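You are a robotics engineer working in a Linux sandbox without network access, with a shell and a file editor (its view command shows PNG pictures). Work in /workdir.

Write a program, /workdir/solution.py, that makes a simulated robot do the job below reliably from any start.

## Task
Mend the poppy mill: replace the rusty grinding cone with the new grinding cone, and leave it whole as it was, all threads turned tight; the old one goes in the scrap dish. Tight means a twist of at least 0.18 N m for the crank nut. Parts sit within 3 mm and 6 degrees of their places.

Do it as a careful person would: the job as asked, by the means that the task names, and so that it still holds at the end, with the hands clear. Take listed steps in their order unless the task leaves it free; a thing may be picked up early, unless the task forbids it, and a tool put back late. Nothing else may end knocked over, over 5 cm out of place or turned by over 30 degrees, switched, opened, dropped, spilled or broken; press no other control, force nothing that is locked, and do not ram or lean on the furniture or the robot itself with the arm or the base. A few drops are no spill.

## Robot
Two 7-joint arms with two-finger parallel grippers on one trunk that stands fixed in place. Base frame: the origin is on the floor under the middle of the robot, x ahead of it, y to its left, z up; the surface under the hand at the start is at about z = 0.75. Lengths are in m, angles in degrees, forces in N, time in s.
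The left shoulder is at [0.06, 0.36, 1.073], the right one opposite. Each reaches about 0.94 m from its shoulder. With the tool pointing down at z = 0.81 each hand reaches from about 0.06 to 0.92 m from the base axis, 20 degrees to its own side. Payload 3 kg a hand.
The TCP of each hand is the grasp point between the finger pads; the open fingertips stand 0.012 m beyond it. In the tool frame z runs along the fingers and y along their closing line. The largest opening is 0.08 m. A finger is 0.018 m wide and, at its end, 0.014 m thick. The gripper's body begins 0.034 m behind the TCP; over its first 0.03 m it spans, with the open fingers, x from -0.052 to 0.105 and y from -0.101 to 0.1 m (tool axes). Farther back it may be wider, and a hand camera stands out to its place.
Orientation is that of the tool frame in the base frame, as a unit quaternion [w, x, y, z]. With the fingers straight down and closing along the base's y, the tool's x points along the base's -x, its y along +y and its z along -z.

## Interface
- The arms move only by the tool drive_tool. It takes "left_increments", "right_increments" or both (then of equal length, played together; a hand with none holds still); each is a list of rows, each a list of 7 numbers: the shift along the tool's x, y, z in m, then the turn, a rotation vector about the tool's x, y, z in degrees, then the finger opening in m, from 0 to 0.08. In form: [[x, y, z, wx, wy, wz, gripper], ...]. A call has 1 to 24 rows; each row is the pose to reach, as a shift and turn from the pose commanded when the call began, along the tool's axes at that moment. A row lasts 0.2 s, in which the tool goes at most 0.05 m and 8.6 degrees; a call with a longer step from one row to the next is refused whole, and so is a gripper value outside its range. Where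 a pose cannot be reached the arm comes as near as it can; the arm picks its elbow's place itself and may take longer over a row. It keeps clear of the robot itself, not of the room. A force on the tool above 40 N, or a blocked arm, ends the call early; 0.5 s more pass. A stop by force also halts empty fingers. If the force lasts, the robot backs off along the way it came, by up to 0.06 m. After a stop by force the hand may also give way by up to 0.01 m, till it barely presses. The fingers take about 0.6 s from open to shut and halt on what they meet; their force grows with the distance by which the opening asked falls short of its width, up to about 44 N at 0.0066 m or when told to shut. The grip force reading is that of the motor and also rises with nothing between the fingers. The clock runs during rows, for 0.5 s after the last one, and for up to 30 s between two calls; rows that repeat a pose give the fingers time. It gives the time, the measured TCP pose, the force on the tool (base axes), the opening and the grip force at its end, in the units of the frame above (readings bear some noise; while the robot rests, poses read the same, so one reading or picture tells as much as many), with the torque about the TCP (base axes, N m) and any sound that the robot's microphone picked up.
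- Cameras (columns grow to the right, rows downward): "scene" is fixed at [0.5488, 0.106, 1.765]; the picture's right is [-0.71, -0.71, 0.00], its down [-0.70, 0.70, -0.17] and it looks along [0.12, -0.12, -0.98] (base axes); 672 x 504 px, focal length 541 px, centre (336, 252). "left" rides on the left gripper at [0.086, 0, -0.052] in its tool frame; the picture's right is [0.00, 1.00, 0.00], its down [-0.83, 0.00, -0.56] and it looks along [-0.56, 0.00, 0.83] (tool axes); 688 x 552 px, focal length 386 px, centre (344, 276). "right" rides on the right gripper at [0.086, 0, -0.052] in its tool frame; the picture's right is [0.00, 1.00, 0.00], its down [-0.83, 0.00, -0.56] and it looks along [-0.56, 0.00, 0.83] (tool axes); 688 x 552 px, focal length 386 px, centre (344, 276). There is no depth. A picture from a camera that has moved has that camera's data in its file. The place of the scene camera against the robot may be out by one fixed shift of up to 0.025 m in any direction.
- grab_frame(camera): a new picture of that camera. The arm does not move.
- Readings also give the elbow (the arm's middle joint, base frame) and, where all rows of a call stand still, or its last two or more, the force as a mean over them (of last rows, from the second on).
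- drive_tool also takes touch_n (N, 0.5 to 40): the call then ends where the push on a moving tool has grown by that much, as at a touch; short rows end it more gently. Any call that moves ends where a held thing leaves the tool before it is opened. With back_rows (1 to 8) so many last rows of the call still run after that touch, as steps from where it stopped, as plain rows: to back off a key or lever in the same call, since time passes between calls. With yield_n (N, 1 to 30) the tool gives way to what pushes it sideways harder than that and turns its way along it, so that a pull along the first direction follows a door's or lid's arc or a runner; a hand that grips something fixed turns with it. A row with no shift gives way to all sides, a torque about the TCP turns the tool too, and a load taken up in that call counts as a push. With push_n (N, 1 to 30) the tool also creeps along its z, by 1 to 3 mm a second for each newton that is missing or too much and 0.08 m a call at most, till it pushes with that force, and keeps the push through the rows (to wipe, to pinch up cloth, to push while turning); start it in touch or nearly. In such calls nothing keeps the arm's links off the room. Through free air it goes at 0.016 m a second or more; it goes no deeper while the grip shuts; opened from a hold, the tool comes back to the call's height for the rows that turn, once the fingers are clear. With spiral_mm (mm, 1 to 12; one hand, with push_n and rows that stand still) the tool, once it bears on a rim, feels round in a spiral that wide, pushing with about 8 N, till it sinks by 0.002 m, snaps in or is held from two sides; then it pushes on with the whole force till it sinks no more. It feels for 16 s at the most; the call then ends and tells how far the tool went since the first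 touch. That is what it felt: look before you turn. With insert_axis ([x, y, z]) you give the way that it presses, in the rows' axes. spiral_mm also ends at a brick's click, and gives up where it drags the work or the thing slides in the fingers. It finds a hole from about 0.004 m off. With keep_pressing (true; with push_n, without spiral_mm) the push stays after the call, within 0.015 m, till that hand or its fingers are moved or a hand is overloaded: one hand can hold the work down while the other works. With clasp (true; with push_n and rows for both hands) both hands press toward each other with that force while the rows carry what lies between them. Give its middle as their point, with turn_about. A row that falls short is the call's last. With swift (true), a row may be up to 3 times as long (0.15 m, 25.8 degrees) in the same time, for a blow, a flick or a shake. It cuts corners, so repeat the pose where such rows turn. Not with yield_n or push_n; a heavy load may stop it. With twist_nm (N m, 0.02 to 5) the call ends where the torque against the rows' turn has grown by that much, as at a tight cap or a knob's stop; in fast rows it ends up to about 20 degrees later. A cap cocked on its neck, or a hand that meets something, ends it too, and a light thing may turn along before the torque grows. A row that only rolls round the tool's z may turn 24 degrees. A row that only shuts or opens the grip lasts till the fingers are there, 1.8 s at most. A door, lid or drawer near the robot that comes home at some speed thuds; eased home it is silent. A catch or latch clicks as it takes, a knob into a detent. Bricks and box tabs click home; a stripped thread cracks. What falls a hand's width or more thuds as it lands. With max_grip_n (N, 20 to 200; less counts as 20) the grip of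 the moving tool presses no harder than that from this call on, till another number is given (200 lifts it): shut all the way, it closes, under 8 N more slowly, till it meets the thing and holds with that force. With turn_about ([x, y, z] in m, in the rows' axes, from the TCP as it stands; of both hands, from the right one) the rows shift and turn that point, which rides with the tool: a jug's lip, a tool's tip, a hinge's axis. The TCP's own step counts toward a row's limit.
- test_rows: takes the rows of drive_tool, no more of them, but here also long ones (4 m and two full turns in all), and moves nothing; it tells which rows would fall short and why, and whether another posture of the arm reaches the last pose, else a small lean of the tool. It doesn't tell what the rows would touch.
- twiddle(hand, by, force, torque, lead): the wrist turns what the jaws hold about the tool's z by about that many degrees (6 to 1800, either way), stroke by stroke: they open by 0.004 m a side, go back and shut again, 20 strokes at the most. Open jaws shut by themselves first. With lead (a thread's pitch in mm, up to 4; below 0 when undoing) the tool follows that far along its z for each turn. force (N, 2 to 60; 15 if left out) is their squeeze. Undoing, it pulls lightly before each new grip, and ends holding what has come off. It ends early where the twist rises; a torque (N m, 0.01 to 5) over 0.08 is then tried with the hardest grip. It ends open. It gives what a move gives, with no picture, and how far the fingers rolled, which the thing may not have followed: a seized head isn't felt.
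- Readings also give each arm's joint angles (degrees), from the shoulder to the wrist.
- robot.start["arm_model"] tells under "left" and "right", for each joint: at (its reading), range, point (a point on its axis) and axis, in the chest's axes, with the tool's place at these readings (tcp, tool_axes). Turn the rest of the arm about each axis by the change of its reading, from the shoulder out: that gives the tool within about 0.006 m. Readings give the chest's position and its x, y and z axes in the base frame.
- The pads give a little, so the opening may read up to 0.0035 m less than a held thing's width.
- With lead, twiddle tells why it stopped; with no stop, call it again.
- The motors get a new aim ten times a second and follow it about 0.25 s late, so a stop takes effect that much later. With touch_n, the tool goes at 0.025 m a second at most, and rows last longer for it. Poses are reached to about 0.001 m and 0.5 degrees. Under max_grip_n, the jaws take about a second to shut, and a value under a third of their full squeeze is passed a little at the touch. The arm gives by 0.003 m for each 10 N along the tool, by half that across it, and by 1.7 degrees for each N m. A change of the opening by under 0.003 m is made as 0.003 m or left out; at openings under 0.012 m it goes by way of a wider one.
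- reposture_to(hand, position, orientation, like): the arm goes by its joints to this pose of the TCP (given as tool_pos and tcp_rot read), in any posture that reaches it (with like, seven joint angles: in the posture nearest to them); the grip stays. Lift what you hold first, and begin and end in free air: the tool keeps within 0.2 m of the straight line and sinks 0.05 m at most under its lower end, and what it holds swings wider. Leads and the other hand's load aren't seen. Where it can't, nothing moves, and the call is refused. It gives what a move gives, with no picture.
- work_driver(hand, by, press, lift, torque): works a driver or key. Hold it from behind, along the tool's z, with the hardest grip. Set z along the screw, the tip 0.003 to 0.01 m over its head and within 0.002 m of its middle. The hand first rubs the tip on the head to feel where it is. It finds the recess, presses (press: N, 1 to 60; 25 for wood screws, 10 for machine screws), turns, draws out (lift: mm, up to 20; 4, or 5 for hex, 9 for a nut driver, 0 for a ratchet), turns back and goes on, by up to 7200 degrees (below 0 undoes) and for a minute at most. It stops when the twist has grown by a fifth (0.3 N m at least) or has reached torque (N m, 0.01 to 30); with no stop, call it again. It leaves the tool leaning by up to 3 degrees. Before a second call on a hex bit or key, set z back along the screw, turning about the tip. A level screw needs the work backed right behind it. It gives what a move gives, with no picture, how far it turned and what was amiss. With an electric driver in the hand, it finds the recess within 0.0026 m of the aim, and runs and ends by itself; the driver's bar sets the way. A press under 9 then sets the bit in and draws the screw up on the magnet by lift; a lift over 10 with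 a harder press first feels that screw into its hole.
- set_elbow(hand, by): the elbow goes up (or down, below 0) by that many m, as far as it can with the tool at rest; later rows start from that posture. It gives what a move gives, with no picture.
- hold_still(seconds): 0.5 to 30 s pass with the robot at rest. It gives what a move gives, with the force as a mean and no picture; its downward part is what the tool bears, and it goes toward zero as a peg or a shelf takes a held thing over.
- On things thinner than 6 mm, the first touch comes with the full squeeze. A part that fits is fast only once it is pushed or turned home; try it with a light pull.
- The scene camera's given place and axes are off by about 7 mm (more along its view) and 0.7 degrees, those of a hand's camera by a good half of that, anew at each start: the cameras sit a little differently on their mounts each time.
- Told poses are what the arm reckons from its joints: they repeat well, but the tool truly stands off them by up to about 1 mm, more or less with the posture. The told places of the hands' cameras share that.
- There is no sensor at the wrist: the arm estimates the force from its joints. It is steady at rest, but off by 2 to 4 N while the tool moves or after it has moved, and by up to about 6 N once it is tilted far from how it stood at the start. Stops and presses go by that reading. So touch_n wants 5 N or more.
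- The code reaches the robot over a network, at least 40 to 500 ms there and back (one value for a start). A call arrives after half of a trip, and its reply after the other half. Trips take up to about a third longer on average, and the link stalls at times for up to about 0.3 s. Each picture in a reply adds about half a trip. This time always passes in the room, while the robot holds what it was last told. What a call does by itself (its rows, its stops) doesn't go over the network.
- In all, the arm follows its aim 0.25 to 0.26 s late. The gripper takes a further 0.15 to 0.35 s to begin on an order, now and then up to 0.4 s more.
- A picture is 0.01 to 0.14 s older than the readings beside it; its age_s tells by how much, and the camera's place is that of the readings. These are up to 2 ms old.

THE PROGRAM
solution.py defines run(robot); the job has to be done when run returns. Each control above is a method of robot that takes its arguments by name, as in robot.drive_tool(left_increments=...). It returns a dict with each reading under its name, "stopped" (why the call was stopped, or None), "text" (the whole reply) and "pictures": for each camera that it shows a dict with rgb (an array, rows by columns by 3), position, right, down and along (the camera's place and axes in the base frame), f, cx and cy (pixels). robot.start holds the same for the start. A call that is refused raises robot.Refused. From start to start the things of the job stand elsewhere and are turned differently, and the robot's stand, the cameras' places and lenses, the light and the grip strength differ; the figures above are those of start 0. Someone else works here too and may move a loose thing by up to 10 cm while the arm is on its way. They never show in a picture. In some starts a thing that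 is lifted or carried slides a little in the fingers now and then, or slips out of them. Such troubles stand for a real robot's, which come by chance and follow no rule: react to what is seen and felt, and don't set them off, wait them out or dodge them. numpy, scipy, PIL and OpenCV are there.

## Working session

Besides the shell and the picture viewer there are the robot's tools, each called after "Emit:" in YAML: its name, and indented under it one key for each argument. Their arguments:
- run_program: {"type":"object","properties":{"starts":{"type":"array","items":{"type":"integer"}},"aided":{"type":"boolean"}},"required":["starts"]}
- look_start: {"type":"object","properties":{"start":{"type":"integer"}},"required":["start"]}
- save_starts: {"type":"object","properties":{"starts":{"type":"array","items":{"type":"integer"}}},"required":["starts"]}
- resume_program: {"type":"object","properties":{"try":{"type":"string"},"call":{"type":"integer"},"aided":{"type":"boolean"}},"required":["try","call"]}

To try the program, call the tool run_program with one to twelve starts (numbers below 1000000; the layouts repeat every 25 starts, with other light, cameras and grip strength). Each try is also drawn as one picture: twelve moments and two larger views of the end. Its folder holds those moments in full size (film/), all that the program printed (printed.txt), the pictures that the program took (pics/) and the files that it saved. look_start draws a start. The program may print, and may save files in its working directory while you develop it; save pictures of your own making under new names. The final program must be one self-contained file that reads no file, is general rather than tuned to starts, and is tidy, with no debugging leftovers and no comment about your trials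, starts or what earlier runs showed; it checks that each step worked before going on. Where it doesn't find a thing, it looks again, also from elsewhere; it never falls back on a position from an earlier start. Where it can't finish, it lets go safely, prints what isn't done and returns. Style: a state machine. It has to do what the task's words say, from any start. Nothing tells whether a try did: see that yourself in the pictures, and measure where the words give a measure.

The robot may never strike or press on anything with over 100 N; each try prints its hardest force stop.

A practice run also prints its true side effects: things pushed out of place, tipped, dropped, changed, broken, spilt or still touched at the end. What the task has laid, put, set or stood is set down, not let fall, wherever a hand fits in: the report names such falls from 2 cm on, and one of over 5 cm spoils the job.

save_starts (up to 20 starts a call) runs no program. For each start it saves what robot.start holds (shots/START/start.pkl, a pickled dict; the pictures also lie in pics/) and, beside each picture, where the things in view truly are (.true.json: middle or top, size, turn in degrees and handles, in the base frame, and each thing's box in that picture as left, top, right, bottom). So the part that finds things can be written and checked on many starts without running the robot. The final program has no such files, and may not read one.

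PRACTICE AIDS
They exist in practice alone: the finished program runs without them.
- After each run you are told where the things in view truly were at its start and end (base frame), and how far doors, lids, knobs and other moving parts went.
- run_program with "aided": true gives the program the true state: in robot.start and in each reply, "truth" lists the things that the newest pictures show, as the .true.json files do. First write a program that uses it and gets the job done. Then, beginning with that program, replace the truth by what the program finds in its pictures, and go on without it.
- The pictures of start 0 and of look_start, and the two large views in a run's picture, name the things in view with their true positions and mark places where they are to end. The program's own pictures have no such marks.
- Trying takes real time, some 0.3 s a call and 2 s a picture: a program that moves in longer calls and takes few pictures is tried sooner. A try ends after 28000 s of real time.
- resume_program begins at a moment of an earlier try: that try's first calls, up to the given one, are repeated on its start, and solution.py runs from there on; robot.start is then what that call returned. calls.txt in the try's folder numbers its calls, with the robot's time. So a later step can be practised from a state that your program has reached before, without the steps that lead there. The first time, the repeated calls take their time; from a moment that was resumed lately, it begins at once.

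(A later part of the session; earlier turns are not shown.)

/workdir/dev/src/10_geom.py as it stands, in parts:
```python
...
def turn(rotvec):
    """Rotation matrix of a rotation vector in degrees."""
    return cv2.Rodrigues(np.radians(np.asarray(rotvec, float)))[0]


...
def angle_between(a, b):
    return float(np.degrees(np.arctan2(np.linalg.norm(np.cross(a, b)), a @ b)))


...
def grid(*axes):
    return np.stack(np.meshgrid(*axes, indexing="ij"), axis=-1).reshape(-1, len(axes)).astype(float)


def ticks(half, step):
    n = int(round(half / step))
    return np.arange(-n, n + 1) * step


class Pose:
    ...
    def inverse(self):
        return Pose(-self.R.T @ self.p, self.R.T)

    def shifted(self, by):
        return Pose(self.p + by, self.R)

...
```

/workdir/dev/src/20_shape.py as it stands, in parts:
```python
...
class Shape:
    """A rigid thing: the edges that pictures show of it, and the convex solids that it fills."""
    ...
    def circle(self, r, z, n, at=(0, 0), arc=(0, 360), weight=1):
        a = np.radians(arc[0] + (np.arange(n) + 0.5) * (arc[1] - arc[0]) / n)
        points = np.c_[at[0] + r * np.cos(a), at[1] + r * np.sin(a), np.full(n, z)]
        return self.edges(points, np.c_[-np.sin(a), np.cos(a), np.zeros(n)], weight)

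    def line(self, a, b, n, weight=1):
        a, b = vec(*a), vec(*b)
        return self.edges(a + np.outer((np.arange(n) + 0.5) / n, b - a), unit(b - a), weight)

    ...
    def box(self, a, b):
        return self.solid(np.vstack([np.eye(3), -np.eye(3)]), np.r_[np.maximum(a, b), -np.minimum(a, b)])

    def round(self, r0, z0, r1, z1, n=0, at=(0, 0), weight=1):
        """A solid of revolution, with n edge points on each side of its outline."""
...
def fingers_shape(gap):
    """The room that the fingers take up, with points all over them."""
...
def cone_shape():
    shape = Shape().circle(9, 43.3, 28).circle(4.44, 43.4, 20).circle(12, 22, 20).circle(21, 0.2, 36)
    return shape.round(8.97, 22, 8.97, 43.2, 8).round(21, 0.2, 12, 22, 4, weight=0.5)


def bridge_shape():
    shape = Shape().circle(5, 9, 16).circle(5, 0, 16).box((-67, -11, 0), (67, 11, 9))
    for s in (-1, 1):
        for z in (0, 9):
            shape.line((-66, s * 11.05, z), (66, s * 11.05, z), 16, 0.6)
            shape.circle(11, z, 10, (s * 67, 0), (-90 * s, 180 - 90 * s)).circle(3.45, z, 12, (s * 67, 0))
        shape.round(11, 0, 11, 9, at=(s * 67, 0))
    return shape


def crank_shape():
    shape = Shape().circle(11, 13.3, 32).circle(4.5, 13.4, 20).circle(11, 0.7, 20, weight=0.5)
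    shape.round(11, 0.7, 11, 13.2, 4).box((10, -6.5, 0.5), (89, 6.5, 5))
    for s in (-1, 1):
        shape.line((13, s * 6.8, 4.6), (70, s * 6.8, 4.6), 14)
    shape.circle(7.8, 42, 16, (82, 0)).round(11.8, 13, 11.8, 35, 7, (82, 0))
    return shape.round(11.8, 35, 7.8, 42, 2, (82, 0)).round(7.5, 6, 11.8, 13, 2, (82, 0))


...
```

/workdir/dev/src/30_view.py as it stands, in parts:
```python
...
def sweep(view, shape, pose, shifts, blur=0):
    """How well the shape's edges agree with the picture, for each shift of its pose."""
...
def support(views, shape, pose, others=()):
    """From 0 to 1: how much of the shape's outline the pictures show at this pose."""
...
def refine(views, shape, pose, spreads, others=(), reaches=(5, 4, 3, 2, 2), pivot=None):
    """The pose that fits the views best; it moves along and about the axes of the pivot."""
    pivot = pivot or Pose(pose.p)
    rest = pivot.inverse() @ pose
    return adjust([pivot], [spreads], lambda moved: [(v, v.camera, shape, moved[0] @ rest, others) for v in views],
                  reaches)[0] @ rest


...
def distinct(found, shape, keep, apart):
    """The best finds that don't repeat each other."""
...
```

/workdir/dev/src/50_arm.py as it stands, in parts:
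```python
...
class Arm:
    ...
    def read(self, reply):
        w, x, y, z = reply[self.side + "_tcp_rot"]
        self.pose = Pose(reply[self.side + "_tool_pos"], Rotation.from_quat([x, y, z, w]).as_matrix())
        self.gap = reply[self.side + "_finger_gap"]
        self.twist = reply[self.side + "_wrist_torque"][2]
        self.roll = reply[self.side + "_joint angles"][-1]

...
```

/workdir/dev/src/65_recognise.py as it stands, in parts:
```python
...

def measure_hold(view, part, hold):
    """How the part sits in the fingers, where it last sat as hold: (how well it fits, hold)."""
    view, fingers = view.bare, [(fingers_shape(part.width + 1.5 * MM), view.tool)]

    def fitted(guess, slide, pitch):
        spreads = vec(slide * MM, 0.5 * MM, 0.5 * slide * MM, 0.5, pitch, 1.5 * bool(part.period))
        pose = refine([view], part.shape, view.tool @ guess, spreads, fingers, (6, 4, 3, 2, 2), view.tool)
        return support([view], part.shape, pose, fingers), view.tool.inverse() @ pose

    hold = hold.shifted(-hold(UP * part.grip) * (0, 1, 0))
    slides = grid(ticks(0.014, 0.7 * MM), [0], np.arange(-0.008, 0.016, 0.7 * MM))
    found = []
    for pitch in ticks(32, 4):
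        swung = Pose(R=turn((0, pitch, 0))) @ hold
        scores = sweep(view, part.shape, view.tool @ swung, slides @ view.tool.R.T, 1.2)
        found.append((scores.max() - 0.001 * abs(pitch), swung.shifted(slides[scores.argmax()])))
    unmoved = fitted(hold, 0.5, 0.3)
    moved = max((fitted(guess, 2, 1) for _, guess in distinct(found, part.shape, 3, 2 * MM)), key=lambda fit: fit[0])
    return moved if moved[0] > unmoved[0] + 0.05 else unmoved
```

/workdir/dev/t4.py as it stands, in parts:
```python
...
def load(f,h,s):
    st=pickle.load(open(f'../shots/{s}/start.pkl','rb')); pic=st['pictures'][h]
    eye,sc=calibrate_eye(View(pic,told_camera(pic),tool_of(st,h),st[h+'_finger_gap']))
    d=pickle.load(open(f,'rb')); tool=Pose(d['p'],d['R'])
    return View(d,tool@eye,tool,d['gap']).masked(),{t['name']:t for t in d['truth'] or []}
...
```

View /workdir/dev/m1.png

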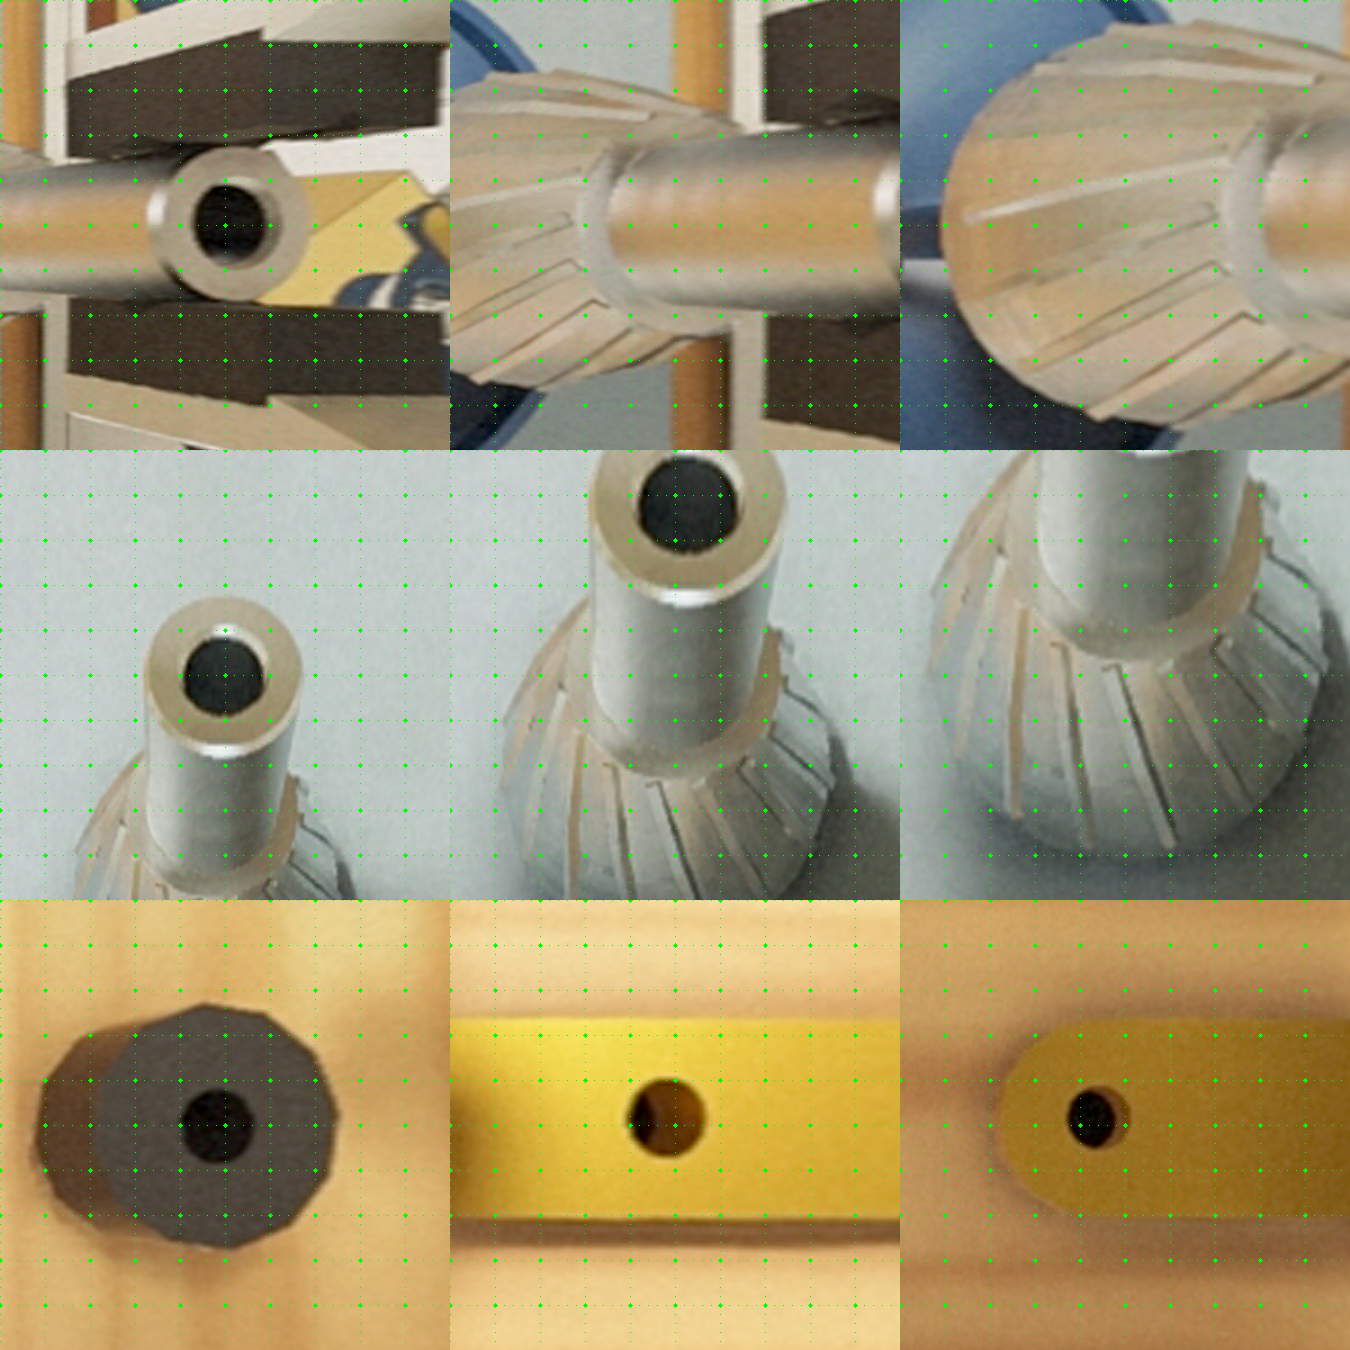

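```bash
cd /workdir/dev; python - <<'EOF'
p='src/20_shape.py'; s=open(p).read()
s=s.replace('''    shape = Shape().circle(9, 43.3, 28).circle(4.44, 43.4, 20).circle(12, 22, 20).circle(21, 0.2, 36)
    return shape.round(8.97, 22, 8.97, 43.2, 8).round(21, 0.2, 12, 22, 4, weight=0.5)''','''    shape = Shape().circle(8.35, 44, 28).circle(9, 43.2, 20).circle(4.5, 43.6, 20).circle(12, 22, 20).circle(21, 0.2, 36)
    return shape.round(8.97, 22, 8.97, 43.2, 8).round(9, 43.2, 8.4, 43.85).round(21, 0.2, 12, 22, 4, weight=0.5)''')
s=s.replace("Shape().circle(5, 9, 16).circle(5, 0, 16)","Shape().circle(4.45, 9, 16).circle(4.45, 0, 16)")
s=s.replace('''    shape = Shape().circle(11, 13.3, 32).circle(4.5, 13.4, 20).circle(11, 0.7, 20, weight=0.5)
    shape.round(11, 0.7, 11, 13.2, 4).box((10, -6.5, 0.5), (89, 6.5, 5))
    for s in (-1, 1):
        shape.line((13, s * 6.8, 4.6), (70, s * 6.8, 4.6), 14)
    shape.circle(7.8, 42, 16, (82, 0)).round(11.8, 13, 11.8, 35, 7, (82, 0))
''','''    shape = Shape().circle(10.35, 14, 32).circle(11, 13.2, 24).circle(4.5, 13.6, 16).circle(11, 0.5, 24)
    shape.round(11, 0.5, 11, 13.2, 4).round(11, 13.2, 10.4, 13.85).box((10, -6.5, 0.3), (89, 6.5, 4))
    for s in (-1, 1):
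        shape.line((13, s * 7, 3.8), (70, s * 7, 3.8), 14).line((13, s * 5.75, 5), (70, s * 5.75, 5), 7)
    shape.circle(11.8, 13, 8, (82, 0), weight=0).circle(11.8, 35, 8, (82, 0), weight=0).circle(7, 0.3, 4, (82, 0), weight=0)
    shape.circle(7.7, 42, 16, (82, 0)).round(11.8, 13, 11.8, 35, 7, (82, 0))
''')
open(p,'w').write(s)
p='src/65_recognise.py'; s=open(p).read()
s=s[:s.index("def measure_hold")]+'''def measure_hold(view, part, hold):
    """How the part sits in the fingers, where it last sat as hold: (how well it fits, hold)."""
    view, fingers = view.bare, [(fingers_shape(part.width + 1.5 * MM), view.tool)]
    pinched = UP * part.grip
    hold = hold.shifted(-hold(pinched) * (0, 1, 0))
    slides = grid(ticks(0.014, 0.5 * MM), [0], np.arange(-0.008, 0.016, 0.5 * MM))
    found = []
    for pitch in ticks(32, 4):
        swung = Pose(R=turn((0, pitch, 0))) @ hold
        scores = sweep(view, part.shape, view.tool @ swung, slides @ view.tool.R.T, 1.0)
        scores -= 0.001 * abs(pitch) + 3 * np.abs(slides[:, 0])
        found.append((scores.max(), swung.shifted(slides[scores.argmax()])))
    fits = []
    for _, guess in [(0, hold), found[len(found) // 2]] + distinct(found, part.shape, 3, 2 * MM):
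        spreads = vec(1.5 * MM, 0.5 * MM, 0.3 * MM if guess is hold else MM, 0.4, 0.4, 1.5 * bool(part.period))
        pose = refine([view], part.shape, view.tool @ guess, spreads, fingers, (5, 3, 2, 2), view.tool)
        new, quality = view.tool.inverse() @ pose, support([view], part.shape, pose, fingers)
        change = 0.006 * min(angle_between(new.axis, hold.axis), 12) + 6 * np.linalg.norm(new(pinched) - hold(pinched))
        fits.append((quality - change, quality, new))
    return max(fits, key=lambda fit: fit[0])[1:]
'''
open(p,'w').write(s)
EOF
python t4.py 0;  python t4.py -5
```

```text
005_start0/n3 0.0255 0.88 [ 0.25 -0.06 14.33] 0.2 -0.0 0.34 [40.1  34.14 28.22] 228.0
005_start0/c2 0.0217 0.78 [ 1.54 -0.14 13.83] 0.2 -89.9 0.77 [109.3   90.03  59.52] 213.0
005_start0/c3 0.0217 0.85 [ 0.57  0.03 14.13] 0.1 -90.1 1.12 [121.27  97.91  66.88] 224.0
006_start0/b2 0.0217 0.78 [-0.06 -0.17 10.21] 0.3 -89.7 0.44 [98.04 60.    9.17] 194.0
006_start0/r2 0.0175 0.53 [-1.53 -0.07 48.58] 0.2 -0.0 0.5 [35.06 18.16 11.63] 206.0
006_start0/r3 0.0175 0.85 [ 0.85 -0.11 47.35] 0.4 0.0 0.48 [86.37 32.96 17.73] 211.0
007_start0/k2 0.0175 0.83 [ 0.36 -0.11 45.57] 0.3 0.0 0.49 [157.09 140.17 118.99] 207.0
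007_start0/k5 0.0217 0.97 [-1.67 -0.17 12.65] 0.0 -89.9 0.4 [106.8   61.67   7.92] 218.0
007_start0/k8 0.0217 0.87 [-0.53 -0.19 13.61] 0.4 -89.8 0.84 [112.72  92.65  57.33] 218.0
007_start0/k11 0.0255 0.79 [ 0.24 -0.12 14.91] 0.2 0.0 0.2 [33.14 27.04 21.97] 214.0
007_start0/k1 0.0175 0.88 [ 0.27 -0.24 45.68] 0.3 0.0 0.31 [143.74 126.5   87.25] 209.0
007_start0/k9 0.0217 0.83 [ 0.16 -0.17 13.53] 3.8 -89.9 0.64 [121.19  99.26  60.77] 220.0
005_start0/n3 0.0255 0.88 [ 0.25 -0.06 14.33] 0.2 -0.0 0.22 [40.1  34.14 28.22] 228.0
005_start0/c2 0.0217 0.78 [ 1.54 -0.14 13.83] 0.2 -89.9 0.56 [109.3   90.03  59.52] 213.0
005_start0/c3 0.0217 0.85 [ 0.84 -0.1  14.35] 0.3 -89.9 0.55 [124.5  101.79  67.8 ] 224.0
006_start0/b2 0.0217 0.76 [ 0.92 -0.12  9.49] 0.1 -89.8 0.24 [97.87 59.63  8.56] 194.0
006_start0/r2 0.0175 0.53 [-1.53 -0.07 48.58] 0.2 -0.0 0.22 [35.06 18.16 11.63] 206.0
006_start0/r3 0.0175 0.85 [ 0.86 -0.11 47.34] 0.4 0.0 0.22 [86.37 32.96 17.73] 211.0
007_start0/k2 0.0175 0.83 [ 0.37 -0.11 45.55] 0.3 0.0 0.21 [157.09 140.25 119.15] 207.0
007_start0/k5 0.0217 0.97 [-1.67 -0.17 12.66] 0.0 -89.9 0.21 [106.8   61.67   7.92] 218.0
007_start0/k8 0.0217 0.88 [-1.   -0.15 13.89] 0.3 -89.9 0.5 [111.95  91.72  57.42] 218.0
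007_start0/k11 0.0255 0.79 [ 0.27 -0.12 14.9 ] 0.2 0.0 0.16 [33.15 27.06 21.97] 214.0
007_start0/k1 0.0175 0.88 [ 0.27 -0.24 45.67] 0.3 0.0 0.21 [143.75 126.53  87.24] 209.0
007_start0/k9 0.0217 0.83 [ 0.17 -0.17 13.54] 3.8 -89.9 0.7 [121.37  99.28  60.79] 220.0
```

```bash
cd /workdir; ls runs/009_start1/pics | head -20; head -12 runs/009_start1/calls.txt; df -h /workdir | tail -1; cat runs/009_start3/printed.txt | cut -c1-420 | tail -16; python - <<'EOF'
import pickle
st=pickle.load(open('shots/1/start.pkl','rb')); print(st.keys()); print(st['arm_model']['right']['range'], st['arm_model']['left']['range'], st['arm_model']['left']['point'][0])
EOF
```

```text
000_left.json
000_left.png
000_right.json
000_right.png
000_scene.json
000_scene.png
002_scene.json
002_scene.png
004_right.json
004_right.png
007_right.json
007_right.png
009_right.json
009_right.png
011_right.json
011_right.png
014_right.json
014_right.png
017_right.json
017_right.png
1 2.3 s drive_tool
2 2.5 s grab_frame
3 6.7 s drive_tool
4 7.0 s grab_frame
5 9.0 s drive_tool
6 9.3 s grab_frame
7 11.0 s drive_tool
8 11.3 s grab_frame
9 13.7 s drive_tool
10 14.0 s grab_frame
11 16.5 s drive_tool
12 16.7 s grab_frame
/dev/vda        252G  2.1G   80G   3% /
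        grinding cone ([0.638, -0.216, 0.784], 93.0, 0)
        scrap dish ([0.71, 0.125, 0.771], -90.0, 0)
        grinding cone ([0.638, -0.216, 0.784], 93.0, 0)
        grinding cone ([0.638, -0.216, 0.784], 93.0, 0)
[24.9] at cone: p[ 0.638  -0.2163  0.8091] e[0.  0.  0.1] dp[ 0.  -0.3 -0.4] de[-0.  -0.   0.1] f[-0.2  0.2  0.4] t[-0.12 -0.09  0.06] gap 0.045 gf 0.1 q4,7 110.4,-29.1  
[26.8] grip: p[ 0.6379 -0.2163  0.8091] e[0.  0.1 0. ] dp[-0.1 -0.3 -0.4] de[-0.   0.1  0. ] f[-0.9  0.2 -0.3] t[-0.16 -0.18 -0.01] gap 0.0175 gf 26.8 q4,7 110.4,-28.9  
        grinding cone ([0.638, -0.215, 0.784], 93.0, 0)
[28.5] lift: p[ 0.6376 -0.2162  0.9603] e[0.  0.1 0. ] dp[-0.4 -0.2  0.3] de[-0.   0.1  0. ] f[-0.5  1.1 -3.4] t[-0.23 -0.1   0.03] gap 0.0175 gf 26.8 q4,7 109.8,-26.9  
        grinding cone ([0.637, -0.216, 0.935], 93.0, 0)
[30.2] carry: p[ 0.5557 -0.1243  0.9597] e[ 0.   0.  -0.1] dp[0. 0. 0.] de[0. 0. 0.] f[-1.6 -0.5 -1. ] t[-0.05 -0.14 -0.19] gap 0.0 gf 27.1 q4,7 119.6,-18.5 stopped in row 4 (right hand): the held thing left the tool; the commanded pose is now the measured one ['heard: thud']
        grinding cone ([0.588, -0.162, 0.772], 99.0, 0)
[32.0] low: p[ 0.5153 -0.0807  0.8094] e[-0.   0.1 -0.2] dp[ 0.3 -0.7 -0.6] de[ 0.   0.1 -0.1] f[-1.7  0.4  0.2] t[-0.1  -0.17 -0.2 ] gap 0.0 gf 26.7 q4,7 123.1,-15.5  
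        grinding cone ([0.588, -0.162, 0.772], 99.0, 0)
[34.3] down: p[ 0.5156 -0.0807  0.7905] e[-0.   0.1 -0.2] dp[ 0.6 -0.7  0.5] de[ 0.   0.1 -0.1] f[-1.3  0.7 -1.4] t[-0.02 -0.16 -0.17] gap 0.0 gf 26.7 q4,7 122.5,-15.7  
        grinding cone ([0.588, -0.162, 0.772], 99.0, 0)
        scrap dish ([0.71, 0.125, 0.771], -90.0, 0)
dict_keys(['stopped', 'text', 'clock', 'left_tool_pos', 'left_tcp_rot', 'left_contact_force', 'left_wrist_torque', 'left_finger_gap', 'left_grasp_force', 'left_joint angles', 'left_elbow', 'right_tool_pos', 'right_tcp_rot', 'right_contact_force', 'right_wrist_torque', 'right_finger_gap', 'right_grasp_force', 'right_joint angles', 'right_elbow', 'chest position', 'chest axes', 'pictures', 'arm_model'])
[[-164.0, 164.0], [-99.0, 99.0], [-164.0, 164.0], [6.0, 174.0], [-164.0, 164.0], [-33.0, 179.0], [-209.0, 119.0]] [[-164.0, 164.0], [-99.0, 99.0], [-164.0, 164.0], [6.0, 174.0], [-164.0, 164.0], [-33.0, 179.0], [-209.0, 119.0]] [0.06, 0.36, 0.0]
```

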